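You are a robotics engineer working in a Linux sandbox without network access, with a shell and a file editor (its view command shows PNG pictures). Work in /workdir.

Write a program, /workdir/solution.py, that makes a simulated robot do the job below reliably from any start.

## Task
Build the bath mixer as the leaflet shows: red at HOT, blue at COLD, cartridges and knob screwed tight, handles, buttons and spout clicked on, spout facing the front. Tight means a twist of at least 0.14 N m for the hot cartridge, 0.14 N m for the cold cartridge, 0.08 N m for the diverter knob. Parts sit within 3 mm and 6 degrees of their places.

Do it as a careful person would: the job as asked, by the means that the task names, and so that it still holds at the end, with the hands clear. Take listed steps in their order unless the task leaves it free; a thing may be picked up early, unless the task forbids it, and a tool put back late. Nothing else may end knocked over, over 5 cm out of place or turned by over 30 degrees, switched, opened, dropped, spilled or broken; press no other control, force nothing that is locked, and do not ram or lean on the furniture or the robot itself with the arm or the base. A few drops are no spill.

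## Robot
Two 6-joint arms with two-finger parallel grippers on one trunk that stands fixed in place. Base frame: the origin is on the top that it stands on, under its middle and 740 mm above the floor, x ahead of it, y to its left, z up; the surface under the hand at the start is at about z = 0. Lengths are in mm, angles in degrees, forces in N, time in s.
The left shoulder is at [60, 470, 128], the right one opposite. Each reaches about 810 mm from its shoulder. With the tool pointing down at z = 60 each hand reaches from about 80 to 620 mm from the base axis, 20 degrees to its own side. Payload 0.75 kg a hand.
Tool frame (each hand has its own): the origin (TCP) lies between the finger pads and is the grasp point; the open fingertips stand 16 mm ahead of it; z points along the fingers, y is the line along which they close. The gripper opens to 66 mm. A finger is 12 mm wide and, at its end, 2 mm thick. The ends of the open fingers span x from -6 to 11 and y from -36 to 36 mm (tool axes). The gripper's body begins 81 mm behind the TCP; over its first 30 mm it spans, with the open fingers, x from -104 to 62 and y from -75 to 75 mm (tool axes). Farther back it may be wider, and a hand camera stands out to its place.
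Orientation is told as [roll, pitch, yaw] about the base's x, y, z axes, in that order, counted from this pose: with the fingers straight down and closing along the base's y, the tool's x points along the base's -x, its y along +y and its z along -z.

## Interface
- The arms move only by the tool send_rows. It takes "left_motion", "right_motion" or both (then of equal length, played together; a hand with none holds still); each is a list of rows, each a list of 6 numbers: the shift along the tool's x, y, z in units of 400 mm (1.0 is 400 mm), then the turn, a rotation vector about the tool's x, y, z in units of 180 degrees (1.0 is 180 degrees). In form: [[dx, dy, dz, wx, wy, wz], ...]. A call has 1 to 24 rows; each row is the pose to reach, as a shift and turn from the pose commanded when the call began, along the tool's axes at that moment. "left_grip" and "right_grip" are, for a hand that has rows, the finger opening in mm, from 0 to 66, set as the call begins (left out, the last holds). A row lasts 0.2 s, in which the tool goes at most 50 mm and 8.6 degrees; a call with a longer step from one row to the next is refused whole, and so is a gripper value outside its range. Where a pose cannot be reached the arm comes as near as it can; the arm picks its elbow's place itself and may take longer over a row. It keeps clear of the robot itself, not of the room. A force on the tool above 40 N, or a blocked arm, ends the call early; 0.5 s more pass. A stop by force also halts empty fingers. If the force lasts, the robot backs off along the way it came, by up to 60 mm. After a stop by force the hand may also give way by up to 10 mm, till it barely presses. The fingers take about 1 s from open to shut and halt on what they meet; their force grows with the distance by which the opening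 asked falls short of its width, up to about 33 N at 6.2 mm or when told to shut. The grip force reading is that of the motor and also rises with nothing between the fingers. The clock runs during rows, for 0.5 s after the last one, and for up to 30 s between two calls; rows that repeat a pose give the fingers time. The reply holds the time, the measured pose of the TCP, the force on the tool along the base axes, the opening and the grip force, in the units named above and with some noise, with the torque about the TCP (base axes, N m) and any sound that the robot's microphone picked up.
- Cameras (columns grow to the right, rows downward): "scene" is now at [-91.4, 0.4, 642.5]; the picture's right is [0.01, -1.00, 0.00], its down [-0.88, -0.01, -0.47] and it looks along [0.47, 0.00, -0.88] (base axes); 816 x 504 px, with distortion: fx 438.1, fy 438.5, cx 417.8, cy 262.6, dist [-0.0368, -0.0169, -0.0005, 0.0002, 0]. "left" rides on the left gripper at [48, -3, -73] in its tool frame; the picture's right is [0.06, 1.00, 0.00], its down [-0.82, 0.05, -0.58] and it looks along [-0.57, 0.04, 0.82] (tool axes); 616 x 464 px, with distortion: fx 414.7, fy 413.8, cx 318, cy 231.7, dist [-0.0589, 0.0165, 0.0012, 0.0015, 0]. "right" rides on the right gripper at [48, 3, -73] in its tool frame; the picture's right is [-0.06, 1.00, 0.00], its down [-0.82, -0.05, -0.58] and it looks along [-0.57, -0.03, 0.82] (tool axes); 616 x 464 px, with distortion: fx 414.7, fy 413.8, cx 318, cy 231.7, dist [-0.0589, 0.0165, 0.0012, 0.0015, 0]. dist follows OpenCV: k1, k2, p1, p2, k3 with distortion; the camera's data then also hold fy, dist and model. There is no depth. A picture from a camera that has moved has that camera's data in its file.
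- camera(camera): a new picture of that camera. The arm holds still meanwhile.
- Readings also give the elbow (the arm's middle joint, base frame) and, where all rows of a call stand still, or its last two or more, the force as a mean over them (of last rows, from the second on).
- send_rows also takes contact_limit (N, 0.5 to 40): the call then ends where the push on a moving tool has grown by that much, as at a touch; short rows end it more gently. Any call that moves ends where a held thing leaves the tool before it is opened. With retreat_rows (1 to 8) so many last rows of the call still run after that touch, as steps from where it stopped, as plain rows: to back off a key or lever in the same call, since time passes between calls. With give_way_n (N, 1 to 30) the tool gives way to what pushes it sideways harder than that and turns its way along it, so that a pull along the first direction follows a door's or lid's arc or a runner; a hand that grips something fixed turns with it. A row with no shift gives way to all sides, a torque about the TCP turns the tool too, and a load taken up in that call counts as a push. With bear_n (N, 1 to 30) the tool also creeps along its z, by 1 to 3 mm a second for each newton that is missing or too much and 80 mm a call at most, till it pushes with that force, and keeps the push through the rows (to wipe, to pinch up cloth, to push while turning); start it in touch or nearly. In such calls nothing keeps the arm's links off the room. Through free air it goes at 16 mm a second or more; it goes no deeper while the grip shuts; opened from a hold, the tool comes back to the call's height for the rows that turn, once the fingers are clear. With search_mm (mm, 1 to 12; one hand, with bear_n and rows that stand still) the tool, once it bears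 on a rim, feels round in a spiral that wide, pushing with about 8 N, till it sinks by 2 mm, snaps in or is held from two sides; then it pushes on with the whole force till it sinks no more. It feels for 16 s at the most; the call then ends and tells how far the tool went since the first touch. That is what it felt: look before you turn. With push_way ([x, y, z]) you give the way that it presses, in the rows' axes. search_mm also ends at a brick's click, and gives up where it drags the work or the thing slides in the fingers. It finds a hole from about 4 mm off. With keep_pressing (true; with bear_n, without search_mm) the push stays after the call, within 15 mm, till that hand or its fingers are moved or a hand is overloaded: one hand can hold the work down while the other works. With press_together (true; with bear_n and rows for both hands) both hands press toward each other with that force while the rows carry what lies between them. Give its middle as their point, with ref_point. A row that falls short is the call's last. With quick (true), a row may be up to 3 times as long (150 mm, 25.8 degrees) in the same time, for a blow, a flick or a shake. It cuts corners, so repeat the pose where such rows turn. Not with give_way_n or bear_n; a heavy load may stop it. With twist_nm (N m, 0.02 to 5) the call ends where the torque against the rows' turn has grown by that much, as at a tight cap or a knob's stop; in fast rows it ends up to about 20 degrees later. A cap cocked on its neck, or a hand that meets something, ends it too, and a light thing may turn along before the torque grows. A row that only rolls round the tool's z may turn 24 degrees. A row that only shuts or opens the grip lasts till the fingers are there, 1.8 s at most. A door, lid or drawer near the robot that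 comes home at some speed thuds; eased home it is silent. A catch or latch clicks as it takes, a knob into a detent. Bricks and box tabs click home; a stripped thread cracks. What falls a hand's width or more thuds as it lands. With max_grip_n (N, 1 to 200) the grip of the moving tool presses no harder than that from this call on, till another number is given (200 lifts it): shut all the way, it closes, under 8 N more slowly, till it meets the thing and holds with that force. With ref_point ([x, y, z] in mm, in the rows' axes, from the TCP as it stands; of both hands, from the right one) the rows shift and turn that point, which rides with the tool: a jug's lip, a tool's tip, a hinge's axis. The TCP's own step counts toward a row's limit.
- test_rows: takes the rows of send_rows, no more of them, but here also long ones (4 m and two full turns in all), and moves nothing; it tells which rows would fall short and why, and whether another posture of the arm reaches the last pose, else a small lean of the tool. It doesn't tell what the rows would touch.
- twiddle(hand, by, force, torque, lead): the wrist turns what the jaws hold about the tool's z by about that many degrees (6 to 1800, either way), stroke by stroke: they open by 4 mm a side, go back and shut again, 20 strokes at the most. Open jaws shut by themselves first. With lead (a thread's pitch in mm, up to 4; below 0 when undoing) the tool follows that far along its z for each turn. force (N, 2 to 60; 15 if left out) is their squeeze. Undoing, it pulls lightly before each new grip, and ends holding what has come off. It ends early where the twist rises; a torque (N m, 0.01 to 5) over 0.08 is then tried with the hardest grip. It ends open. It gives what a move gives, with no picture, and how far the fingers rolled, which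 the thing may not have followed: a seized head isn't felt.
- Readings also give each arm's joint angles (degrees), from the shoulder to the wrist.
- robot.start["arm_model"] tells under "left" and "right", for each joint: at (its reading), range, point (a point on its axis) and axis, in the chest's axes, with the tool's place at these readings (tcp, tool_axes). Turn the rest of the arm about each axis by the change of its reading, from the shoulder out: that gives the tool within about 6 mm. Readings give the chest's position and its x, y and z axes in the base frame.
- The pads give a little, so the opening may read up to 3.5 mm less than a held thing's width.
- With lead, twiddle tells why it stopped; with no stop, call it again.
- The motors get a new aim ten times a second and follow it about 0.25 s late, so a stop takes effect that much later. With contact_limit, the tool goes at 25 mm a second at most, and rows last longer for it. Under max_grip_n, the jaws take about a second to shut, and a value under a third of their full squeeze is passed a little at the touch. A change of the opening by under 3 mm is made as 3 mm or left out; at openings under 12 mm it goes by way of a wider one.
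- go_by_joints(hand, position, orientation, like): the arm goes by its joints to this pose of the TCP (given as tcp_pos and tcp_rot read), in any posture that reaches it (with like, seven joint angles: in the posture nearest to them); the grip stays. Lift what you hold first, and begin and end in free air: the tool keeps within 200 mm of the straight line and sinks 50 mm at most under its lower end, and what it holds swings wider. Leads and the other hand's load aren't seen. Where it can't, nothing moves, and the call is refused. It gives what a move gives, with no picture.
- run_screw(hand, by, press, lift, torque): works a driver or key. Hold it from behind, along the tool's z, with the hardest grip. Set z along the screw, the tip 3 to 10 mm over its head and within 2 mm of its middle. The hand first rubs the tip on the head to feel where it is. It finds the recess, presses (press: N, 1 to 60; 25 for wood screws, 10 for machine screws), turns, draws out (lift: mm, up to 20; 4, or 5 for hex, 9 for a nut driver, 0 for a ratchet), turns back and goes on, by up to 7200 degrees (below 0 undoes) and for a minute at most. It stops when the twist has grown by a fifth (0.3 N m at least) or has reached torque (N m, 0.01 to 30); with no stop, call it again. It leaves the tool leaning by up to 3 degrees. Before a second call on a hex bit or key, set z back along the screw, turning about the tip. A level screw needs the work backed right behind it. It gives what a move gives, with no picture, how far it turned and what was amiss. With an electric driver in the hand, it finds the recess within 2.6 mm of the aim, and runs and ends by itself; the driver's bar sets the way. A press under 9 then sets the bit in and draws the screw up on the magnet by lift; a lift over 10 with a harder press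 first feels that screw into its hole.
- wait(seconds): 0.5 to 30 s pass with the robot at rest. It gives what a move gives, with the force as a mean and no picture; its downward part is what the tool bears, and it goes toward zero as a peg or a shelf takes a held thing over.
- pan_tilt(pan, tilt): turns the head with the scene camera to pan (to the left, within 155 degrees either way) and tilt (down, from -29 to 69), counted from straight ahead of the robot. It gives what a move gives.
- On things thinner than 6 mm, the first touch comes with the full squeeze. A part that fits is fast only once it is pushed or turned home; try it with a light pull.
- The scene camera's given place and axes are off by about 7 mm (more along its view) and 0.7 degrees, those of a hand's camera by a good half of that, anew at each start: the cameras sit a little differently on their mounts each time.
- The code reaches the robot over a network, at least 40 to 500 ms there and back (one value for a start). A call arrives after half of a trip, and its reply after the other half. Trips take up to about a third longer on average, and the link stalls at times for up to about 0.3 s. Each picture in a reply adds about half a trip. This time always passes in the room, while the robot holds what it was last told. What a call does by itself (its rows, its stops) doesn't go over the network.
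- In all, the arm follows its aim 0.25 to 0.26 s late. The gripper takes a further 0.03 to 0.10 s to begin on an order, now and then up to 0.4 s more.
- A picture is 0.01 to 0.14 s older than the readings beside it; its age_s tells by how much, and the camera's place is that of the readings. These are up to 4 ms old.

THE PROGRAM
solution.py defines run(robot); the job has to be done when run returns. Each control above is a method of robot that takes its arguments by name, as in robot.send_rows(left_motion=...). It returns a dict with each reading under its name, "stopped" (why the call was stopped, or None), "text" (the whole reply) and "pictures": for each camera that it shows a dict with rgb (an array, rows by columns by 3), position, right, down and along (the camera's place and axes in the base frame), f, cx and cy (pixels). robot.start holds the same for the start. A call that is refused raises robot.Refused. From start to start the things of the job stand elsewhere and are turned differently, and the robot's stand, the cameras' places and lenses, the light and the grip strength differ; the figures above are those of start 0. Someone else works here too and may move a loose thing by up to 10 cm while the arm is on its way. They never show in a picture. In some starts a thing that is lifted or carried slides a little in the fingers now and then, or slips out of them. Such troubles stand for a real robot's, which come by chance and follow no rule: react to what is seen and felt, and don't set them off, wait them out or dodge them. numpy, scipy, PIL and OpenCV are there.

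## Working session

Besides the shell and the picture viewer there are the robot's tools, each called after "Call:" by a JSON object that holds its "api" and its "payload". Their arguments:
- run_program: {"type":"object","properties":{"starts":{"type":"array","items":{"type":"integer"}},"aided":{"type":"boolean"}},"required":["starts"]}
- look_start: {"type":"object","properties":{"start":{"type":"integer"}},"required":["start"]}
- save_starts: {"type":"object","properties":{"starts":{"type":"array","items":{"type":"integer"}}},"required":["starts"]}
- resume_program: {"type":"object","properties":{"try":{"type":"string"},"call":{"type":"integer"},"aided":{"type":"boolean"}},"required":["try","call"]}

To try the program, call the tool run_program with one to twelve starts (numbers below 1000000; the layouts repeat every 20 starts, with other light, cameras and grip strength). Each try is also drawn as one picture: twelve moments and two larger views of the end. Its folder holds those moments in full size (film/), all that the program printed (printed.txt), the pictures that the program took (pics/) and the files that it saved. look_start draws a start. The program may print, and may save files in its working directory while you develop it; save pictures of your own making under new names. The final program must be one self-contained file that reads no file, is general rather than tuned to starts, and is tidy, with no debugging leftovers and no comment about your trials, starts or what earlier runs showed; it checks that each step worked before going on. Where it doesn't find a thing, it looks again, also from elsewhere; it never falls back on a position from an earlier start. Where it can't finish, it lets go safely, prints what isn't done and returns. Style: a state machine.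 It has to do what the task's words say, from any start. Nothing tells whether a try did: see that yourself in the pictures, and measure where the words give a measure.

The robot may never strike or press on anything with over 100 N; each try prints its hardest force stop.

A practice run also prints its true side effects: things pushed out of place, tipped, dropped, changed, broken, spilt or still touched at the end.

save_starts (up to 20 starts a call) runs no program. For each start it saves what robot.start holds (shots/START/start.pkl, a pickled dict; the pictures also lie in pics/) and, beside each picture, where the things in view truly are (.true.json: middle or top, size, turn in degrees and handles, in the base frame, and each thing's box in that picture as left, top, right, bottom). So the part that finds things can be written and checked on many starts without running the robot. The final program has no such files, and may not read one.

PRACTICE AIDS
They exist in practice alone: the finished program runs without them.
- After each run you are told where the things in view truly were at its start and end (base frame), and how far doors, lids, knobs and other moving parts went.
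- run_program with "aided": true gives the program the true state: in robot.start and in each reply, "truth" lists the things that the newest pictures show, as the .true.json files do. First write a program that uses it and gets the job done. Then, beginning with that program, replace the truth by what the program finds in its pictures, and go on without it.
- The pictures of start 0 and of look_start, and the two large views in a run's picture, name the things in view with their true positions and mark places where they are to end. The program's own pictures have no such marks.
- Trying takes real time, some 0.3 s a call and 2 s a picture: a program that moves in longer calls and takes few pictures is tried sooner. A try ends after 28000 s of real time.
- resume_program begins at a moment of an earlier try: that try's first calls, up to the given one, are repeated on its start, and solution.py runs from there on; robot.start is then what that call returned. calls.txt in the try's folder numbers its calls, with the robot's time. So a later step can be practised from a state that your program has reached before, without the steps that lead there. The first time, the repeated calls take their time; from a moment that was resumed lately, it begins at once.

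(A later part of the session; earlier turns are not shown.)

```bash
cd /workdir/dev; cat src/00_head.py src/10_geometry.py src/40_arm.py
```

```text
"""Builds the bath mixer of the leaflet with two soft arms and three cameras.

Lengths are in mm and angles in degrees. Things are found by fitting their outlines to the edges
in a picture. The mixer body is the gauge for everything else: it corrects the head camera and
calibrates both arms. The job itself is the state machine in class Job, at the end.
"""
from dataclasses import dataclass, field
from enum import Enum, auto
from functools import cached_property

import cv2
import numpy as np
from scipy.optimize import least_squares
# ---------------------------------------------------------------- geometry

X, Y, Z = np.eye(3)
DOWN = np.diag([-1.0, 1.0, -1.0])


def norm(v):
    return float(np.linalg.norm(v))


def unit(v):
    return np.asarray(v, float) / (norm(v) + 1e-12)


def wrap(angle, period=360.0):
    return (angle + period / 2) % period - period / 2


def heading(v):
    return float(np.degrees(np.arctan2(v[1], v[0])))


def angle_between(a, b):
    return float(np.degrees(np.arccos(np.clip(unit(a) @ unit(b), -1, 1))))


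def rotation(vector):
    """The matrix of a rotation vector."""
    return cv2.Rodrigues(np.radians(np.asarray(vector, float)))[0]


def rotation_vector(matrix):
    skew = np.array([matrix[2, 1] - matrix[1, 2], matrix[0, 2] - matrix[2, 0],
                     matrix[1, 0] - matrix[0, 1]]) / 2
    cosine = (np.trace(matrix) - 1) / 2
    if cosine < -0.99:
        return np.degrees(cv2.Rodrigues(matrix)[0].ravel())
    return unit(skew) * np.degrees(np.arctan2(norm(skew), cosine))


def turn_onto(a, b):
    """The smallest rotation that takes direction a to direction b."""
    return rotation(unit(np.cross(a, b)) * angle_between(a, b))


def orthonormal(matrix):
    u, _, vt = np.linalg.svd(np.asarray(matrix, float))
    return u @ vt


class Pose:
    """A position p and axes R (columns)."""

    def __init__(self, p=(0, 0, 0), R=np.eye(3)):
        self.p = np.array(p, float)
        self.R = np.array(R, float)

    @staticmethod
    def upright(p, yaw=0.0):
        return Pose(p, rotation(yaw * Z))

    def __matmul__(self, other):
        return Pose(self.p + self.R @ other.p, self.R @ other.R)

    def __call__(self, points):
        return np.asarray(points, float) @ self.R.T + self.p

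    def inv(self):
        return Pose(-self.R.T @ self.p, self.R.T)

    def shifted(self, by):
        return Pose(self.p + by, self.R)

    def turned(self, R, about):
        return Pose(about + R @ (self.p - about), R @ self.R)

    def toward(self, other, share):
        turn = rotation_vector(other.R @ self.R.T)
        return Pose(self.p + share * (other.p - self.p), rotation(share * turn) @ self.R)

    @property
    def yaw(self):
        return heading(self.R[:, 0])

    @property
    def tilt(self):
        return angle_between(self.R[:, 2], Z)


@dataclass
class Rod:
    """A solid cylinder from a to b."""
    a: np.ndarray
    b: np.ndarray
    r: float

    def __post_init__(self):
        self.a, self.b = np.array(self.a, float), np.array(self.b, float)
        self.length = norm(self.b - self.a)
        self.axis = (self.b - self.a) / self.length
        self.middle, self.bound = (self.a + self.b) / 2, np.hypot(self.length / 2, self.r)

    @staticmethod
    def post(r, z0, z1, x=0.0, y=0.0):
        return Rod([x, y, z0], [x, y, z1], r)

    def at(self, pose):
        return Rod(pose(self.a), pose(self.b), self.r)

    def skin(self, spacing=12.0):
        """Points on its surface."""
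        ring = corners(4 * int(2 * self.r / spacing + 1.5), self.r, 0) @ turn_onto(Z, self.axis + 1e-6 * X).T
        return np.vstack([at + ring for at in np.linspace(self.a, self.b, int(self.length / spacing) + 2)])

    def distance(self, points):
        along = (points - self.a) @ self.axis
        off = np.linalg.norm(points - self.a - along[:, None] * self.axis, axis=1) - self.r
        out = np.abs(along - self.length / 2) - self.length / 2
        return np.hypot(np.maximum(off, 0), np.maximum(out, 0)) + np.minimum(np.maximum(off, out), 0)

    def hides(self, points, eye):
        """Which of the points lie behind the rod, seen from the eye."""
        sight = eye - points
        sight /= np.linalg.norm(sight, axis=1)[:, None]
        height, climb = (points - self.a) @ self.axis, sight @ self.axis
        start = points - self.a - height[:, None] * self.axis
        across = sight - climb[:, None] * self.axis
        a, b = (across ** 2).sum(1) + 1e-12, (start * across).sum(1)
        root = np.sqrt(np.maximum(b * b - a * ((start ** 2).sum(1) - self.r ** 2), 0))
        climb = np.where(np.abs(climb) < 1e-9, 1e-9, climb)
        ends = np.sort([-height / climb, (self.length - height) / climb], axis=0)
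        enter = np.maximum(np.maximum((-b - root) / a, ends[0]), 0)
        return np.minimum((-b + root) / a, ends[1]) - enter > 1.5


@dataclass
class Box:
    """A solid box with its middle at pose."""
    pose: Pose
    half: tuple

    def __post_init__(self):
        self.middle, self.bound = self.pose.p, norm(self.half)

    def at(self, pose):
        return Box(pose @ self.pose, self.half)

    def skin(self, spacing=16.0):
        """Points on its surface."""
        steps = [np.linspace(-1, 1, int(2 * half / spacing) + 2) for half in self.half]
        grid = np.stack(np.meshgrid(*steps), -1).reshape(-1, 3)
        return self.pose(grid[np.abs(grid).max(1) == 1] * self.half)

    def distance(self, points):
        out = np.abs((points - self.pose.p) @ self.pose.R) - self.half
        return np.linalg.norm(np.maximum(out, 0), axis=1) + np.minimum(out.max(1), 0)

    def hides(self, points, eye):
        start = (points - self.pose.p) @ self.pose.R
        sight = (eye - points) @ self.pose.R
        sight /= np.linalg.norm(sight, axis=1)[:, None]
        sight = np.where(np.abs(sight) < 1e-9, 1e-9, sight)
        ends = np.sort([(-start - self.half) / sight, (self.half - start) / sight], axis=0)
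        return ends[1].min(1) - np.maximum(ends[0].max(1), 0) > 1.5


def gaps(points, solids, far=40.0):
    """The distance from the points to each solid, up to far."""
    low, high = points.min(0), points.max(0)
    middles = np.array([solid.middle for solid in solids]).reshape(-1, 3)
    near = np.linalg.norm(middles - middles.clip(low, high), axis=1) - [solid.bound for solid in solids] < far
    return np.array([min(solid.distance(points).min(), far) if close else far for solid, close in zip(solids, near)])


# A curve is an array with a point and its tangent in each row.

def circle(r, z, count=40, x=0.0, y=0.0):
    a = (np.arange(count) + 0.5) * 2 * np.pi / count
    return np.c_[x + r * np.cos(a), y + r * np.sin(a), z + 0 * a, -np.sin(a), np.cos(a), 0 * a]


def line(a, b, count=10, trim=0.08):
    a, b = np.array(a, float), np.array(b, float)
    share = np.linspace(trim, 1 - trim, count)[:, None]
    return np.c_[a + share * (b - a), np.tile(unit(b - a), (count, 1))]


def polygon(points, count=8, trim=0.12):
    return np.vstack([line(a, b, count, trim) for a, b in zip(points, np.roll(points, -1, 0))])


def corners(count, r, z, turn=0.0):
    a = np.radians(turn + np.arange(count) * 360 / count)
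    return np.c_[r * np.cos(a), r * np.sin(a), z + 0 * a]


def flanks(rod, eye, count=6, end_r=None):
    """The two lines that bound a rod (with end_r, a cone) for the eye."""
    to_eye = eye - rod.a
    to_eye = to_eye - rod.axis * (to_eye @ rod.axis)
    near = min(rod.r / (norm(to_eye) + 1e-9), 0.99)
    side = np.cross(rod.axis, unit(to_eye)) * np.sqrt(1 - near * near)
    spokes = [near * unit(to_eye) + sign * side for sign in (1, -1)]
    return np.vstack([line(rod.a + rod.r * s, rod.b + (end_r or rod.r) * s, count, 0.12) for s in spokes])


def placed(curve, pose):
    return np.c_[pose(curve[:, :3]), curve[:, 3:] @ pose.R.T]


def seen_past(curve, solids, eye):
    """The part of a curve that the solids do not hide."""
    for solid in solids:
        curve = curve[~solid.hides(curve[:, :3], eye)]
    return curve
# ---------------------------------------------------------------- an arm with its gripper and camera

# Corners of the finger on the tool's +y side, from the plane that it closes to: the near and far
# end of the tip, the tip's outer corner, and one point each up its outer and its far edge.
FINGER = np.array([[8.3, 0.07, 16], [-1.47, -0.13, 15.6], [8.3, 1.7, 16], [14.45, 15.2, -15], [-23.6, 6.05, -45]])
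OPEN = 66.0
TIPS = 16.0             # the fingertips are this far ahead of the TCP
HOVER = 11.0            # the hand looks last from this far over where it will touch
JOINT_LOW = np.array([-170, -95, 25, -100, 8, -171])
JOINT_HIGH = np.array([170, 66, 168, 100, 120, 171])

# The room that a hand takes: its fingers' cross sections (z, x from, x to, thickness) and its body.
FINGER_SECTIONS = np.array([[16, -2, 9, 2], [-15, -13, 15, 16], [-45, -24, 21, 27], [-81, -35, 28, 40]])
FINGER_SKIN = np.array([[x, y, z] for a, b in zip(FINGER_SECTIONS, FINGER_SECTIONS[1:])
                        for z, low, high, thickness in np.linspace(a, b, 5)
                        for x in np.linspace(low, high, 4) for y in (0, thickness)])
HAND = [Box(Pose([0, 0, -96]), (40, 75, 15)), Box(Pose([-52, 0, -111]), (52, 34, 30)),
        Box(Pose([50, 0, -86]), (15, 24, 25)), Rod([0, 0, -111], [0, 0, -225], 42)]
HAND_SKIN = np.vstack([solid.skin(22) for solid in HAND])


def fingers(gap):
    return [(FINGER + [0, gap / 2, 0]) * [1, side, 1] for side in (1, -1)]


def finger_outline(gap):
    curves = []
    for near, far, outer, outer_up, far_up in fingers(gap):
        curves += [line(near, far, 10, 0.12), line(near, outer, 2, 0.35),
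                   line(outer, outer_up, 24, 0.04), line(far, far_up, 24, 0.04)]
    return np.vstack(curves)


class Chain:
    """The arm's kinematics; joints are heading, shoulder, elbow, forearm roll, wrist, tool roll."""

    def __init__(self, model, chest):
        points = np.array(model["point"], float)
        upper = points[3] - points[1]
        self.shoulder = points[1] + np.round(chest)
        self.upper, self.fore = norm(upper), norm(points[5] - points[3])
        self.hand = norm(model["tcp"] - points[5])
        self.crook = angle_between(upper, Z) * np.sign(upper @ np.cross(model["axis"][1], Z)) - model["at"][1]

    def forward(self, q):
        plane = rotation(q[0] * Z)
        upper, fore = plane @ rotation((q[1] + self.crook) * Y), plane @ rotation((q[1] + q[2]) * Y)
        R = fore @ rotation(q[3] * Z) @ rotation(q[4] * Y) @ rotation(q[5] * Z)
        return Pose(self.shoulder + self.upper * upper[:, 2] + self.fore * fore[:, 2] + self.hand * R[:, 2], R)

    def points(self, q):
        """The elbow, the wrist and the TCP."""
        elbow = self.shoulder + self.upper * rotation(q[0] * Z) @ rotation((q[1] + self.crook) * Y) @ Z
        return np.vstack([elbow, self.forward(q)([-self.hand * Z, 0 * Z])])

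    def links(self, q):
        """The upper arm and the forearm."""
        elbow, wrist, _ = self.points(q)
        return [Rod(self.shoulder, elbow, 50), Rod(elbow, wrist, 38)]

    def levers(self, q):
        """For each joint, in m, the levers of weights at the elbow, the wrist and the TCP."""
        heights = self.points(q)[:, 2]
        return np.array([heights - self.points(q + step)[:, 2] for step in 0.1 * np.eye(6)]) / np.radians(100)

    def inverse(self, pose):
        """The joints for a pose, with the elbow up; out of reach, those of the stretched arm."""
        wrist = pose.p - self.hand * pose.R[:, 2] - self.shoulder
        cosine = (wrist @ wrist - self.upper ** 2 - self.fore ** 2) / (2 * self.upper * self.fore)
        bend = np.arccos(np.clip(cosine, -1, 1))
        raised = np.arctan2(self.fore * np.sin(bend), self.upper + self.fore * np.cos(bend))
        shoulder = angle_between(wrist, Z) - np.degrees(raised) - self.crook
        elbow = np.degrees(bend) + self.crook
        rest = (rotation(heading(wrist) * Z) @ rotation((shoulder + elbow) * Y)).T @ pose.R
        return np.array([heading(wrist), shoulder, elbow, heading(rest[:, 2]),
                         angle_between(rest[:, 2], Z), heading([-rest[2, 0], rest[2, 1]])])


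# What may be wrong in an arm's readings, and by about how much: the zeros of the joints, the place
# and lean of the shoulder, the place and lean of the camera on the hand.
ERRORS = np.array([0.9, 0.3, 0.3, 2.5, 2.5, 3.0, 8, 8, 1.5, 0.3, 0.3, 0.4, 0.2, 0.7, 0.25, 0.25])

# The soft joints: the arm's weights at the elbow, the wrist and the TCP in N, how far each joint
# gives to a N m, and how far it trails its command, by itself and as a share of its sag.
WEIGHTS = np.array([7.5, 5.3, 3.2])
GIVE = np.array([0.45, 0.19, 0.21, 0.6, 0.3, 0.5])
PLAY, LOADED_PLAY = np.array([0.1, 0.3, 0.2, 0.09, 0.13, 0.1]), 0.48
LEVER = np.radians([450, 500, 380, 200, 200, 40])       # mm at the fingertips to a degree


class Arm:
    """One arm. Poses going in and out are true ones, as far as the calibration knows them."""

    def __init__(self, robot, side):
        self.robot, self.side = robot, side
        self.chain = Chain(robot.start["arm_model"][side], robot.start["chest position"])
        self.errors = np.zeros(len(ERRORS))
        self.sightings = []
        self.barred = []                # joints at which the arm would meet the robot's own body
        self.sounds = ""
        self.note(robot.start)
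        self.sense = np.zeros(6)        # which way each joint went last
        self.aim = self.command(self.q)
        self.fit_mount(View(robot.start["pictures"][side]))

    def note(self, reply):
        self.reply = reply
        roll, pitch, yaw = reply[self.side + "_tcp_rot"]
        axes = rotation(yaw * Z) @ rotation(pitch * Y) @ rotation(roll * X) @ DOWN
        self.q = self.chain.inverse(Pose(reply[self.side + "_tcp_pos"], axes))
        self.gap = reply[self.side + "_finger_gap"]
        self.twist = reply[self.side + "_moment"][2]
        self.push = reply[self.side + "_wrist_force"][2]
        self.sounds += "".join(line for line in reply.get("text", "").splitlines() if line.startswith("heard"))

    # ---- the camera and the calibration

    def fit_mount(self, view):
        """Finds the camera's place on the hand from the fingers in its picture."""
        view.pose = self.chain.forward(self.q).inv() @ view.pose
        guesses = nearer_and_farther(view, [Pose()], range(-11, 12, 2))
        tips = finger_outline(self.gap)
        guess = search(view, lambda eye: tips[tips[:, 2] > 0], guesses, 34)[0]
        fit = refine(view, lambda eye: tips, guess, (3, 3, 4), 0.25, reaches=(6, 3, 2), prior=Pose(),
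                     pivot=view.eye)
        self.mount = fit.pose.inv() @ view.pose
        return fit

    def look(self):
        view = View(self.robot.camera(camera=self.side)["pictures"][self.side])
        self.place_view(view)
        return view

    def place_view(self, view):
        view.pose = self.mount
        covered = np.zeros((view.height, view.width), np.uint8)
        share = np.linspace(0, 1, 12)[:, None]
        for side, (near, far, outer, outer_up, far_up) in zip((1, -1), fingers(self.gap)):
            edge = view.project(np.vstack([far_up + (far - far_up) * share, near,
                                           outer + (outer_up - outer) * share * 1.25]))
            beyond = view.width / 2 + side * view.width
            edge = np.vstack([edge, [beyond, edge[-1, 1]], [beyond, 2 * view.height],
                              [edge[0, 0], 2 * view.height]])
            cv2.fillPoly(covered, [np.round(edge).astype(np.int32)], 1)
        view.clear = cv2.dilate(covered, np.ones((9, 9), np.uint8)) == 0
        view.pose = self.tool @ self.camera(self.errors)

    def base(self, errors):
        return Pose(errors[6:9]).turned(rotation([*errors[9:11], 0]), self.chain.shoulder)

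    def actual(self, q, errors=None):
        errors = self.errors if errors is None else errors
        return self.base(errors) @ self.chain.forward(q + errors[:6])

    def camera(self, errors):
        """The camera's pose on the tool."""
        return Pose(errors[11:14], rotation([*errors[14:16], 0])) @ self.mount

    def joints(self, pose):
        """The readings that the joints give when the tool truly is at the pose."""
        return self.chain.inverse(self.base(self.errors).inv() @ pose) - self.errors[:6]

    @property
    def tool(self):
        return self.actual(self.q)

    def calibrate(self, fit, known):
        """Learns from a thing at a known pose, just fitted about its origin in a picture."""
        firmness = np.linalg.inv(np.linalg.inv(fit.information + 1e-6 * np.eye(6))
                                 + np.diag(np.repeat([0.5, 0.12], 3) ** 2))
        in_camera = (self.tool @ self.camera(self.errors)).inv() @ fit.pose
        self.sightings.append((self.q, in_camera, known, np.linalg.cholesky(firmness).T))

        def misses(scaled):
            out = [scaled]
            for q, seen, there, weight in self.sightings:
                pose = self.actual(q, scaled * ERRORS) @ self.camera(scaled * ERRORS) @ seen
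                miss = weight @ np.r_[pose.p - there.p, rotation_vector(pose.R @ there.R.T)]
                out.append(miss / (1 + miss @ miss / 25) ** 0.25)
            return np.concatenate(out)

        self.errors = least_squares(misses, self.errors / ERRORS, max_nfev=8).x * ERRORS

    # ---- the room that it needs

    def allows(self, q):
        barred = any(np.all(np.abs(q - other) < [6, 4, 3, 10, 7, 20]) for other in self.barred)
        return bool(np.all((q > JOINT_LOW) & (q < JOINT_HIGH))) and not barred

    def reaches(self, pose):
        return self.allows(self.joints(pose))

    def clears_body(self, pose):
        """Asks the robot whether the arm, if it has to fold up for this pose, keeps clear of its own shoulder."""
        q = self.joints(pose)
        if q[2] > 125 and "no clear posture" in self.robot.test_rows(**self.motion([q + [0, 0, 1, 0, 0, 0]]))["text"]:
            self.barred.append(q)
        return self.allows(q)

    def solids(self):
        both = Box(Pose([0, 0, -32]), (25, self.gap / 2 + 25, 48))
        return self.chain.links(self.q) + [solid.at(self.tool) for solid in HAND + [both]]

    def room(self, q, gap, solids, load=None):
        """The distance to each solid at these joints; the hand's body keeps a margin of its own."""
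        tool = self.actual(q)
        finger = FINGER_SKIN + [0, gap / 2, 0]
        near = np.vstack([finger, finger * [1, -1, 1]] + ([] if load is None else [load]))
        far = np.vstack([tool(HAND_SKIN), self.chain.links(q)[1].skin(60)])
        return np.minimum(gaps(tool(near), solids), gaps(far, solids) - 6)

    # ---- moving

    def motion(self, aims):
        """The argument that commands the joints of aims, one row each."""
        start = self.chain.forward(self.aim).inv()
        steps = [start @ self.chain.forward(q) for q in aims]
        return {self.side + "_motion": [np.r_[step.p / 400, rotation_vector(step.R) / 180].tolist() for step in steps]}

    def send(self, aims, grip=None, **options):
        """Tells whether the call ran to its end."""
        if grip is not None:
            options[self.side + "_grip"] = float(np.clip(grip, 0, OPEN))
        self.note(self.robot.send_rows(**self.motion(aims), **options))
        self.aim = self.q.copy() if self.reply["stopped"] else aims[-1]
        return not self.reply["stopped"]

    def rows(self, start, end, pace=44.0):
        """Aims that lead from start to end in steps that a row can make."""
        jump = self.chain.forward(start).inv() @ self.chain.forward(end)
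        turn = np.abs(end - start)
        turns = turn[5] / 22 if turn[:5].max() < 1e-6 else max(norm(rotation_vector(jump.R)), turn.max()) / 7.5
        return list(np.linspace(start, end, int(max(norm(jump.p) / pace, turns)) + 2)[1:])

    def command(self, q, push=0.0):
        """The aim that brings the joints to q, against sag and play, and makes the tool push straight down."""
        sag = GIVE * (self.chain.levers(q) @ (WEIGHTS - [0, 0, push]))
        return q - sag + self.sense * (PLAY + LOADED_PLAY * np.abs(sag))

    def lead(self, path, pace=44.0, push=0.0):
        """Runs the joints along a path, which begins about where they are. Tells whether they were not stopped."""
        aims = [self.aim]
        for last, q in zip(path, path[1:]):
            self.sense = np.where(np.abs(q - last) * LEVER > 0.15, np.sign(q - last), self.sense)
            aims += self.rows(aims[-1], self.command(q, push), pace)
        aims.append(aims[-1])
        return all(self.send(aims[k:k + 24]) for k in range(1, len(aims), 24))

    def follow(self, path, pace=44.0):
        """Leads through free air, where the end of the move tells what the command truly is."""
        free = self.lead([self.q, *path], pace)
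        if free:
            self.aim = self.command(self.q)
        return free

    def straight(self, start, end, spacing=24.0):
        """The path of the joints on a straight line between two poses."""
        count = int(max(norm(end.p - start.p) / spacing, norm(rotation_vector(end.R @ start.R.T)) / 6)) + 1
        return [self.joints(start.toward(end, share)) for share in np.arange(1, count + 1) / count]

    def move(self, pose, spacing=24.0):
        return self.follow(self.straight(self.tool, pose, spacing))

    def settle(self, pose, sideways=0.8, along=1.5, tries=6):
        """Moves to the pose and corrects till the fingertips are that near their place."""
        for _ in range(tries):
            miss = (pose.inv() @ self.tool)(TIPS * Z) - TIPS * Z
            if norm(miss[:2]) < sideways and abs(miss[2]) < along:
                break
            self.move(pose, 10)

    def height(self, pose):
        return self.tool.p[2] - pose.p[2]

    def line_up(self, pose, touch):
        """Comes down in small steps till it is right over the pose, a little higher than touch."""
        if self.height(pose) > touch + HOVER + 6:
            self.move(pose.shifted((touch + HOVER + 2) * Z), 8)
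        for _ in range(7):
            if norm((self.tool(TIPS * Z) - pose(TIPS * Z))[:2]) < 0.6 and self.height(pose) < touch + 8:
                break
            self.move(pose.shifted(max(self.height(pose) - 3, touch + 4) * Z), 3)
        #D dev('lined up', self.tool.p - pose.p - touch * Z)

    def bear(self, pose, down, push):
        """Goes slowly down the plumb line of a pose, with about that push where it is in touch."""
        level = pose.shifted(self.height(pose) * Z)
        return self.lead([self.joints(level), self.joints(level.shifted(-down * Z))], 3.0, push)

    def lower(self, pose, touch=0.0, most=9.0):
        """Goes down to a pose, most gently about the height touch, or till it has to push more than most."""
        push = 0.0
        while (height := self.height(pose)) > 0.5 and push <= most:
            down = min(height + 1, 7 if height < touch - 4 else 4)
            if not self.bear(pose, down, push):
                break
            #D dev('lowered', self.tool.p - pose.p, push, self.push)
            if height - self.height(pose) < down / 3:
                push += 4.5

    def relax(self):
        """Takes the push out of the command, short of lifting."""
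        self.sense = np.array([0, 0.6, 0.6, 0, 0, 0])
        self.lead([self.q, self.q])

    def seek(self, pose):
        """Pushes lightly, feeling round for a hole, and goes down in it to the height of the pose."""
        if self.send([self.aim] * 3, bear_n=10, search_mm=4, push_way=(-Z @ self.tool.R).tolist()):
            # Only a stop takes back what the search has added to the command.
            self.send(self.rows(self.aim, self.joints(self.tool.shifted(-12 * Z)) - self.q + self.aim, 1.5),
                      contact_limit=0.5)
        #D dev_reply(self)
        self.lower(pose.shifted((self.tool.p - pose.p) * [1, 1, 0]), np.inf)

    def roll(self, by, **options):
        return self.send(self.rows(self.aim, self.aim + [0, 0, 0, 0, 0, by]), **options)

    def open(self, gap):
        self.send([self.aim], gap)

    def shut(self, force=200):
        self.send([self.aim], 0, max_grip_n=force)
        self.pause()

    def pause(self):
        self.send([self.aim] * 3)
```

```bash
cd /workdir/dev; cat src/50_table.py src/55_steps.py src/60_planning.py src/36_finding.py
```

```text
# ---------------------------------------------------------------- what is known of the table

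TOP = Box(Pose([300, 0, -50]), (1000, 1000, 50))
POLE = [Rod.post(58, 0, 60), Rod([0, 0, 0], [-130, 0, 620], 36)]
LEAST_SCORE = 0.3


class Table:
    """The body with what is mounted on it, the loose things, and what stands in the way."""

    def __init__(self, shoulders):
        self.fixtures = POLE + [Rod.post(r, 0, top, *shoulder[:2]) for shoulder in shoulders
                                for r, top in ((105, 22), (64, 85), (52, 165))]
        self.leaflet = []
        self.body = Pose()
        self.mounted = {}           # by step, with poses in the body's frame
        self.loose = []
        self.carried = []
        self.refuted = []           # sightings that a closer look did not bear out
        self.spilt = False          # a part has fallen; it may lie anywhere and any way up

    def assembly(self):
        solids = [PLATE] + BODY_SOLIDS + [solid for thing in self.mounted.values() for solid in thing.solids]
        return [solid.at(self.body) for solid in solids]

    def assembly_outline(self, eye):
        things = list(self.mounted.values())
        curves = [seen_past(body_outline(eye), [solid for thing in things for solid in thing.solids], eye)]
        for thing in things:
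            others = BODY_SOLIDS + [solid for other in things if other is not thing for solid in other.solids]
            curves.append(seen_past(placed(thing.shape.outline(thing.pose.inv()(eye)), thing.pose), others, eye))
        return np.vstack(curves)

    def solids(self, without=None):
        return ([TOP] + self.fixtures + self.leaflet + self.assembly()
                + [solid for thing in self.loose if thing is not without for solid in thing.solids])

    def all_of(self, *shapes):
        return [thing for thing in self.loose if thing.shape in shapes]

    def drop(self, thing):
        self.loose = [other for other in self.loose if other is not thing]

    def missing(self, shape):
        known = self.loose + self.carried + list(self.mounted.values())
        return STOCK[shape] - sum(thing.shape is shape for thing in known)

    def levels(self, shape, points):
        """The level that a shape would rest on at these points; nan where it cannot be."""
        points = points * [1, 1, 0] + 5 * Z
        levels = np.where((points[:, 0] > -60) & (points[:, 0] < 720) & (np.abs(points[:, 1]) < 600), 0.0, np.nan)
        for solid in self.fixtures + self.leaflet:
            levels[solid.distance(points) < 2] = np.nan
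        levels[PLATE.at(self.body).distance(points) < 0] = PLATE_TOP if self.spilt else np.nan
        for block in self.all_of(*NESTS):
            levels[block.solids[0].distance(points) < 0] = NESTS[block.shape].get(shape, np.nan)
        return levels

    def sight(self, view, shape, fallen=False):
        """All that might be a thing of this shape in the picture."""
        screens = self.fixtures + self.leaflet + self.assembly() + view.screens
        if shape not in NESTS:
            screens = screens + [block.solids[0] for block in self.all_of(*NESTS)]
        if shape is SPOUT and not fallen:
            nests = [block.pose @ Pose.upright([0, 0, 0], end) @ SPOUT_NEST
                     for block in self.all_of(SPOUT_BLOCK) for end in (0, 180)]
            return [fit_thing(view, shape, [nest], 14, screens, turn=(1, 1, 4)) for nest in nests]
        lies = [rotation(vector) for vector in shape.fallen] if fallen else [np.eye(3)]
        return [thing for paint in shape.paints if lies
                for thing in spot(view, shape, paint, lies, lambda points: self.levels(shape, points), screens)]

    def admit(self, sighted):
        """Takes the best of the sighted things into the stock, as far as they are missing."""
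        for thing in sorted(sighted, key=lambda thing: -thing.score):
            others = [solid for other in self.loose if thing.pose.tilt > 10 or thing.shape not in NESTS.get(other.shape, ())
                      for solid in other.solids] + self.assembly()[1:] + self.fixtures
            refuted = any(old.shape is thing.shape and norm(old.middle - thing.middle) < 12 for old in self.refuted)
            if (thing.score > LEAST_SCORE and self.missing(thing.shape) > 0 and not refuted
                    and np.all(gaps(thing.pose(thing.shape.hull), others) > -4)):
                self.loose.append(thing)

    def survey(self, view, shapes=tuple(STOCK)):
        """Adds the missing things that the picture shows: blocks first, upright before fallen."""
        parts = [shape for shape in shapes if shape not in NESTS]
        rounds = [(parts, [False, True])] if self.spilt else [(parts, [False]), (parts, [True])]
        for kinds, ways in [(NESTS, [False])] + rounds:
            self.admit([thing for shape in kinds if self.missing(shape) > 0
                        for fallen in ways for thing in self.sight(view, shape, fallen)])

    def confirm(self, view):
        """Forgets the things whose places the picture shows to be empty."""
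        for thing in list(self.loose):
            screens = self.solids(thing)[1:] + view.screens
            whole = outline_at(view, thing.shape.outline, thing.pose)
            shown = view.shows(view.project(seen_past(whole, screens, view.eye)[:, :3]))
            if shown.sum() > 0.7 * len(whole) and fit_thing(view, thing.shape, [thing.pose], 8, screens).score < 0.2:
                self.drop(thing)

    def nest_of(self, spout):
        """The block that the spout stands in, if any; that tells at which end the block has its hole."""
        for block in self.all_of(SPOUT_BLOCK):
            for pose in (block.pose, block.pose @ Pose.upright([0, 0, 0], 180)):
                if norm(pose(SPOUT_NEST.p) - spout.pose.p) < 25 and spout.pose.tilt < 10:
                    block.pose = pose
                    return block
        return None

    def update(self, view, thing, reach, least=0.45):
        """Finds a thing within reach of its place in a hand's picture. Tells whether it is there."""
        shape, pose = thing.shape, thing.pose
        span = 4 if reach < 10 else 10 if shape.period in (0, 90, 180, 360) else shape.period / 2
        count = round(span / min(8, 300 / shape.span)) if shape.period or pose.tilt > 20 else 0
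        turns = [rotation(k * span / max(count, 1) * Z) for k in range(-count, count + 1)]
        block = self.nest_of(thing) if shape is SPOUT else None
        if block and self.update(view, block, reach + 6, 0.3):
            # The block shows better where the spout stands than the spout itself, which may lean in it.
            foot = Pose.upright(block.pose(SPOUT_NEST.p), pose.yaw)
            guesses, reach, slack = [foot.turned(turn, foot.p) for turn in turns], 2, ((0.7, 0.7, 0.5), (2, 2, 6))
        else:
            guesses = [pose.turned(turn, thing.middle).shifted(up * Z) for turn in turns for up in (-3, 0, 3)]
            slack = ((6, 6, 3),)
        nested = NESTS.get(shape, ())
        screens = self.assembly() + view.screens + [solid for other in self.loose if other is not thing
                                                    and other.shape not in nested for solid in other.solids]
        seen = fit_thing(view, shape, guesses, reach, screens, *slack, keep=5)
        #D dev('seen', seen.pose.p - pose.p, wrap(seen.pose.yaw - pose.yaw), seen.support, seen.score, seen.redness)
        if seen.support < least or seen.score < 0.4 * least:
            return False
        thing.pose = Pose.upright(seen.pose.p, seen.pose.yaw) if pose.tilt < 10 and not block else seen.pose
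        thing.note_colour(seen.redness)
        return True
# ---------------------------------------------------------------- the steps of the leaflet

@dataclass(eq=False)
class Step:
    """One part to mount. The heights are those of the part's foot."""
    name: str
    shape: Shape
    at: tuple               # its axis in the body's frame
    over: float             # the highest thing that it has to pass over
    entry: float            # here it meets its hole or its stem
    rest: float             # this far the hand lowers it without force
    home: float             # here it ends
    colour: int = 0
    twist: float = 0.0      # screwed this tight, in N m; well over what is asked, as the reading is rough
    pitch: float = 0.0      # of its thread
    clicks: bool = False


def pair(shape, *heights, marked=False, **fastening):
    return [Step(f"{port} {shape.name}", shape, PORTS[port], *heights, colour * marked, **fastening)
            for port, colour in (("hot", RED), ("cold", BLUE))]


LEAFLET = (pair(SEAT, 78, 78, 72.5, 53)
           + pair(CARTRIDGE, 78, 78, 72, 66, marked=True, twist=0.25, pitch=2)
           + pair(SHROUD, 124, 99, 79, 78)
           + [Step("diverter knob", KNOB, DIVERTER, 83, 83, 75.5, 69.5, twist=0.13, pitch=1)]
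           + pair(HANDLE, 124, 124, 110, 108.3, marked=True, clicks=True)
           + pair(BUTTON, 135.5, 135.5, 130, 128.5, marked=True, clicks=True)
           + [Step("collar", COLLAR, PORTS["hub"], 78, 78, 78, 78),
              Step("spout", SPOUT, PORTS["hub"], 89, 89, 68.5, 66, clicks=True)])

# A spout that lies on its side is first stood up in its block; this step is in the block's frame.
NESTING = Step("spout into its block", SPOUT, tuple(SPOUT_NEST.p[:2]), 27, 27, 6, 5)
# ---------------------------------------------------------------- planning

PAD_MIDDLE = 12.0       # the jaws bear on a part this far ahead of the TCP
RELAY_COST = 14.0       # setting a part down on the way is worth this much awkwardness


def grasp(shape, yaw, lean):
    """The tool's pose in a part's frame; it leans about the line along which the jaws close."""
    axes = rotation(yaw * Z) @ DOWN @ rotation(lean * Y)
    return Pose((shape.tips + TIPS - PAD_MIDDLE) * Z, axes) @ Pose([-shape.seat, 0, -PAD_MIDDLE])


def grasp_yaws(thing):
    shape = thing.shape
    if thing.pose.tilt > 20 and thing.pose.tilt < 160:
        level = heading(np.cross(Z, thing.pose.R.T @ Z)) - 90
        return [level, level + 180]
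    if shape is SPOUT:
        return [shape.jaws + offset for offset in (0, -9, 9)]
    return shape.jaws + np.arange(0, 360, shape.period or 15)


def opening(shape):
    return min(shape.width + 20, OPEN)


def backed_off(arm, thing, tool):
    """The tool drawn back till the fingertips are clear of the thing, leaning as the arm's reach demands."""
    local = tool.inv()(thing.pose(thing.shape.hull))
    between = local[np.abs(local[:, 0]) < 30, 2]
    back = max(TIPS - between.min(initial=TIPS) + HOVER, 0)
    tool = tool @ Pose(-back * Z)
    axis = unit(np.cross(Z, arm.chain.shoulder - tool.p))
    leaning = (tool.turned(rotation(lean * axis), tool(TIPS * Z)) for lean in np.arange(0, back / 6, 1.5))
    return next((pose for pose in leaning if arm.reaches(pose)), tool)


def aloft(arm, pose, level, radius=1e3):
    """The pose raised to that level and drawn toward the shoulder till it is within reach and radius."""
    pose = pose.shifted(max(level - pose.p[2], 0) * Z)
    inward = (arm.chain.shoulder - pose.p) * [1, 1, 0]
    for drawn in np.arange(max(norm(inward) - radius, 0), max(norm(inward) - 200, 1), 8):
        if arm.reaches(pose.shifted(unit(inward) * drawn)):
            return pose.shifted(unit(inward) * drawn)
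    return pose


def overlook(arm, thing, grip):
    """An upright pose that has the whole thing in the camera's view: turned like that grip, or else outward."""
    axes, points = (thing.pose @ grip).R, thing.pose(thing.shape.hull)
    level = points[:, 2].max() + 60 + thing.shape.span / 3
    outward = rotation(heading(thing.middle - arm.chain.shoulder) * Z) @ DOWN
    for axes in (turn_onto(axes[:, 2], -Z) @ axes, outward):
        overhang = max(((points - thing.middle) @ axes[:, 0]).max() - 25, 0)
        pose = Pose(thing.middle * [1, 1, 0] + overhang * axes[:, 0] + level * Z, axes)
        if arm.reaches(pose):
            break
    return aloft(arm, pose, level)


def awkwardness(arm, poses, gap, solids):
    """How near the arm comes to its limits and to other things at these poses; inf if too near."""
    joints = np.array([arm.joints(pose) for pose in poses])
    if not all(arm.allows(q) for q in joints) or abs(joints[0, 5]) > 163:
        return np.inf
    room = np.min([arm.room(q, gap, solids) for q in joints[:2]], axis=0)
    if room.min() < 0.5:
        return np.inf
    crowding = np.maximum(12 - room[1:], 0)
    return (0.1 * (crowding ** 2).max() + np.abs(joints[0, 5]) / 70 + max(40 - joints[:, 2].min(), 0) / 3
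            + max(joints[:, 2].max() - 148, 0) / 2 + max(joints[:, 4].max() - 110, 0) / 3)


@dataclass
class Plan:
    """How to move a thing: grip is the tool in its frame, target its pose when it is down."""
    arm: Arm
    thing: Thing
    grip: Pose
    target: Pose
    cost: float
    step: Step = None       # none if it only goes to another place on the table


def cheapest(plans):
    return min((plan for plan in plans if plan and plan.cost < np.inf), key=lambda plan: plan.cost, default=None)


class Planner:
    """Chooses the arm, the grip and the way for moving one thing."""

    def __init__(self, table, arms):
        self.table, self.arms = table, arms

    def lift(self, thing):
        """How far a thing has to go straight up before it is free."""
        plumb = thing.middle * [1, 1, 0] + np.arange(0, 160, 2)[:, None] * Z
        under = np.min([solid.distance(plumb) for solid in self.table.solids(thing)], axis=0) < 2
        return max(plumb[under, 2].max() - thing.pose(thing.shape.hull)[:, 2].min(), 0) + 12

    def pick_cost(self, arm, thing, grip):
        tool = thing.pose @ grip
        poses = [tool, backed_off(arm, thing, tool), tool.shifted(28 * Z)]
        return awkwardness(arm, poses, opening(thing.shape), self.table.solids(thing) + thing.solids)

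    def put_cost(self, arm, thing, grip, target, rise):
        tool, there = target.shifted(1.5 * Z) @ grip, Thing(thing.shape, target)
        poses = [tool, backed_off(arm, there, tool), tool.shifted(rise * Z)]
        return awkwardness(arm, poses, thing.shape.width + 14, self.table.solids(thing))

    def best_pick(self, arm, thing, lean):
        grips = [grasp(thing.shape, yaw, lean) for yaw in grasp_yaws(thing)]
        return min(((self.pick_cost(arm, thing, grip), grip) for grip in grips), key=lambda pair: pair[0])

    def fitting(self, arm, thing, grip, step, cost=0.0):
        """The best of the equal ways in which a part in this grip can go onto the body."""
        plans = []
        for yaw in np.arange(0, 360, thing.shape.period if step.clicks and thing.shape.period else 20):
            target = self.table.body @ Pose.upright([*step.at, step.rest], yaw)
            put = self.put_cost(arm, thing, grip, target, step.over + HOVER - step.rest)
            # The camera, which looks along the tool's -x, is best turned to the middle of the body.
            put += 2 + 2 * (target @ grip).R[:, 0] @ unit((self.table.body([*PORTS["hub"], step.rest]) - target.p))
            if step.twist:
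                put += max(arm.joints(target @ grip)[5] + 20, 0) / 40
            plans.append(Plan(arm, thing, grip, target, cost + put, step))
        return cheapest(plans)

    def finishes(self, step, thing, picked):
        """The best plan to mount a part, either picked where it is or as if it stood at hand."""
        shape, best = thing.shape, None
        for lean in sorted(range(-16, 17, 2), key=abs):
            price = abs(lean) * (2.0 if step.twist or shape is HANDLE else 0.7)
            for arm in self.arms:
                pick, grip = self.best_pick(arm, thing, lean) if picked else (0, grasp(shape, shape.jaws, lean))
                if price + pick < (best.cost if best else np.inf):
                    best = cheapest([best, self.fitting(arm, thing, grip, step, price + pick)])
        return best

    def mounting(self, step, thing):
        """The plan that brings a part onto the body or, failing that, to a better place."""
        finish = self.finishes(step, thing, False)
        direct = self.finishes(step, thing, True) if thing.pose.tilt < 10 else None
        patience = np.inf if thing.shape is SPOUT else RELAY_COST * (1 + 2 * thing.moves)
        if not finish or direct and direct.cost < finish.cost + patience:
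            return direct
        tilt = 0 if thing.pose.tilt < 20 else thing.pose.tilt
        for lean in sorted(np.arange(-100, 101, 5), key=lambda lean: abs(abs(lean) - tilt / 2))[:15]:
            picks = [(arm, *self.best_pick(arm, thing, lean)) for arm in self.arms]
            relay = cheapest(self.relay(arm, thing, grip, finish, cost) for arm, cost, grip in picks if cost < np.inf)
            if relay:
                return relay
        return direct

    def relay(self, arm, thing, grip, finish=None, cost=0.0):
        """Stands a part in this grip where the arm of the finishing plan can take it."""
        if thing.shape is SPOUT:
            return self.nesting(arm, thing, grip, cost)
        spots = [spot for spot in self.free_spots(thing, finish.target.p * [1, 1, 0] if finish else thing.pose.p)
                 if all(norm((spot - a.chain.shoulder)[:2]) < 545 for a in (arm, finish.arm if finish else arm))]
        best = None
        for rank, spot in enumerate(spots[:12]):
            price = cost + rank / 2 + (self.handiness(finish, spot) if finish else 0)
            targets = [Pose.upright(spot, yaw) for yaw in np.arange(0, 360, 30) if price < np.inf]
            best = cheapest([best] + [Plan(arm, thing, grip, target, price + self.put_cost(arm, thing, grip, target, 20))
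                                      for target in targets])
            if best and best.cost < cost + 10:
                break
        return best

    def nesting(self, arm, thing, grip, cost):
        """Stands the spout in its block, if possible with its outlet on the post."""
        plans = []
        for block in self.table.all_of(SPOUT_BLOCK):
            others = self.table.solids(block)[1:] if thing in self.table.carried else self.table.assembly()
            for yaw in np.arange(-180, 180, 15):
                target = block.pose @ Pose.upright([*NESTING.at, NESTING.rest], yaw)
                if gaps(target(SPOUT.hull), others).min() > 15:
                    put = self.put_cost(arm, thing, grip, target, NESTING.over + HOVER) + 8 * (yaw != 0)
                    plans.append(Plan(arm, thing, grip, target, cost + put, NESTING))
        return cheapest(plans)

    def free_spots(self, thing, near):
        """Places on the table with room for a thing and a hand, those on its way first."""
        spots = np.mgrid[110:520:20, -400:401:20, 10:11].reshape(3, -1).T.astype(float)
        room = np.min([solid.distance(spots) for solid in self.table.solids(thing)[1:]], axis=0) - thing.shape.radius
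        spots, room = spots[room > 22] * [1, 1, 0], room[room > 22]
        way = np.linalg.norm(spots - thing.pose.p, axis=1) / 2 + np.linalg.norm(spots - near, axis=1)
        return spots[np.argsort(way + 4 * np.maximum(50 - room, 0))]

    def handiness(self, finish, spot):
        """What it would cost to pick the thing from that spot for the finishing plan."""
        thing, before, costs = finish.thing, finish.thing.pose, []
        for yaw in np.arange(0, 360, 30):
            thing.pose = Pose.upright(spot, yaw)
            costs.append(self.pick_cost(finish.arm, thing, finish.grip))
        thing.pose = before
        return min(costs)


def route(arm, goal, solids, load=None):
    """Legs of joint paths to the goal: up, across and down, as low as is safe. None if there is no way."""
    start, ends = arm.tool, [arm.q, arm.joints(goal)]
    end_room = [arm.room(q, arm.gap, solids, load).min() for q in ends]
    best = np.inf, None
    for level, radius in [(level, 1e3) for level in (0, 100, 135, 170, 205, 240)] + [(240, 380), (280, 280)]:
        up, over = aloft(arm, start, level, radius), aloft(arm, goal, level, radius)
        first, last = arm.joints(up), arm.joints(over)
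        count = int(np.max(np.abs(last - first) * np.maximum(LEVER, 2)) / 26) + 1
        legs = [arm.straight(start, up), list(np.linspace(first, last, count + 1)[1:]), arm.straight(over, goal)]
        path = [q for leg in legs for q in leg]
        if not np.all((np.array(path) > JOINT_LOW - 4) & (np.array(path) < JOINT_HIGH + 2)):
            continue
        shortfall = 0.0
        for q in path:
            room = arm.room(q, arm.gap, solids, load).min()
            wanted = min([26] + [ease + 0.3 * norm((q - end) * LEVER) for ease, end in zip(end_room, ends)])
            shortfall += max(wanted - room, 0) ** 2 if room > min(2, *end_room) - 1 else np.inf
        if shortfall + level / 10 < best[0]:
            moving = [norm(up.p - start.p) > 3, True, norm(over.p - goal.p) > 3]
            best = shortfall + level / 10, [leg for leg, moves in zip(legs, moving) if moves]
        if shortfall < 4:
            break
    return best[1]
# ---------------------------------------------------------------- finding things in a picture

def judged(view, shape, fit, screens=()):
    """The thing that a fit stands for, scored by its edges and by those paints that can be seen."""
    matches = [view.match(paint, seen_past(fit.pose(points), screens, view.eye))
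               for paint, points in shape.paints.items()]
    shares = [match.mean() for match in matches if len(match) > 2]
    shown = min(1.0, fit.count / len(outline_at(view, shape.outline, fit.pose)) / 0.55)
    thing = Thing(shape, fit.pose, shown * fit.support * float(np.mean(shares or [0])), shown * fit.support)
    if shape.marked is not None:
        marks = fit.pose(shape.marked)
        thing.redness = float(np.sum(view.match("red", marks) - view.match("blue", marks))) / len(marks)
    return thing


def fit_thing(view, shape, guesses, reach, screens=(), shift=(6, 6, 2), turn=(0.7, 0.7, 8), level=True, keep=3):
    """The best fit of a thing within reach, in mm, of the guessed poses."""
    pixels = max(reach * view.scale(guesses[0].p), 3)
    fits = [refine(view, shape.outline, guess, shift, turn, screens, (4, 3, 2))
            for guess in search(view, shape.outline, guesses, pixels, screens, keep=keep, level=level)]
    return max((judged(view, shape, fit, screens) for fit in fits), default=Thing(shape, guesses[0]),
               key=lambda thing: thing.score + thing.evidence)


def spot(view, shape, paint, lies, levels, screens, most=10):
    """Fits of a shape wherever one of its paints shows.

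    lies are the axes that it may have, apart from its yaw. levels gives, for points, the level
    that it would rest on there, or nan where it cannot be.
    """
    core, size = shape.paints[paint].mean(0), np.ptp(shape.paints[paint], axis=0).max() / 2
    pixels = view.peaks(paint, 0.55 * min(size, 25) * view.scale(view.on_level(view.centre, 0)[0]))
    points = view.on_level(pixels, shape.resting(lies[0])(core)[2])
    seeds = np.c_[points + levels(points)[:, None] * Z, pixels, levels(points)]
    seeds = seen_past(seeds[np.isfinite(seeds[:, 5])], screens, view.eye)
    yaw_step = min(15, 350 / np.linalg.norm(shape.hull - core, axis=1).max())
    found = []
    while len(seeds) and len(found) < most:
        guesses = []
        for R in lies:
            for yaw in np.arange(0, (shape.period if abs(R[2, 2]) > 0.99 else 360) or 1, yaw_step):
                pose = shape.resting(rotation(yaw * Z) @ R, seeds[0, 5])
                guesses.append(pose.shifted(view.on_level(seeds[0, 3:5], pose(core)[2])[0] - pose(core)))
        found.append(fit_thing(view, shape, guesses, 5 + 0.6 * size, screens))
        if view.extent(paint, seeds[0, 3:5]) > 2.5 * shape.span * view.scale(seeds[0, :3]):
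            found[-1].score /= 2        # likely the corner of something large of the same paint
        seeds = seeds[np.linalg.norm(seeds[:, :3] - seeds[0, :3], axis=1) > 6 + size / 2]
    return found


def leaflet_solids(pose):
    board = Pose([67, 0, 132.5], rotation(26.8 * Y))
    return [Box(board, (3, 210, 149)).at(pose), Box(Pose([140, 0, 80]), (53, 210, 80)).at(pose)]


def find_leaflet(view):
    """The middle of the leaflet's lower edge: white above it, the table in front and beside it."""
    board = np.array([[0.5 * z, y, z] for z in (5, 14) for y in np.linspace(-200, 200, 9)]
                     + [[0.5 * z, y, z] for z in (30, 50) for y in (-200, 200)])
    around = np.array([[x, y, 0] for x in (-8, -20) for y in np.linspace(-200, 200, 9)]
                      + [[x, y, 0] for x in (0, -10) for y in (-225, 225)])
    places = np.mgrid[300:800:6, -500:500:8, 0:1].reshape(3, -1).T
    best = 0.6, None
    for yaw in range(-30, 31, 3):
        score = sum(view.sample(paint, places[:, None] + Pose.upright([0, 0, 0], yaw)(points)).mean(1)
                    for paint, points in (("white", board), ("table", around))) / 2
        if score.max() > best[0]:
            best = score.max(), Pose.upright(places[score.argmax()], yaw)
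    return best[1]
```

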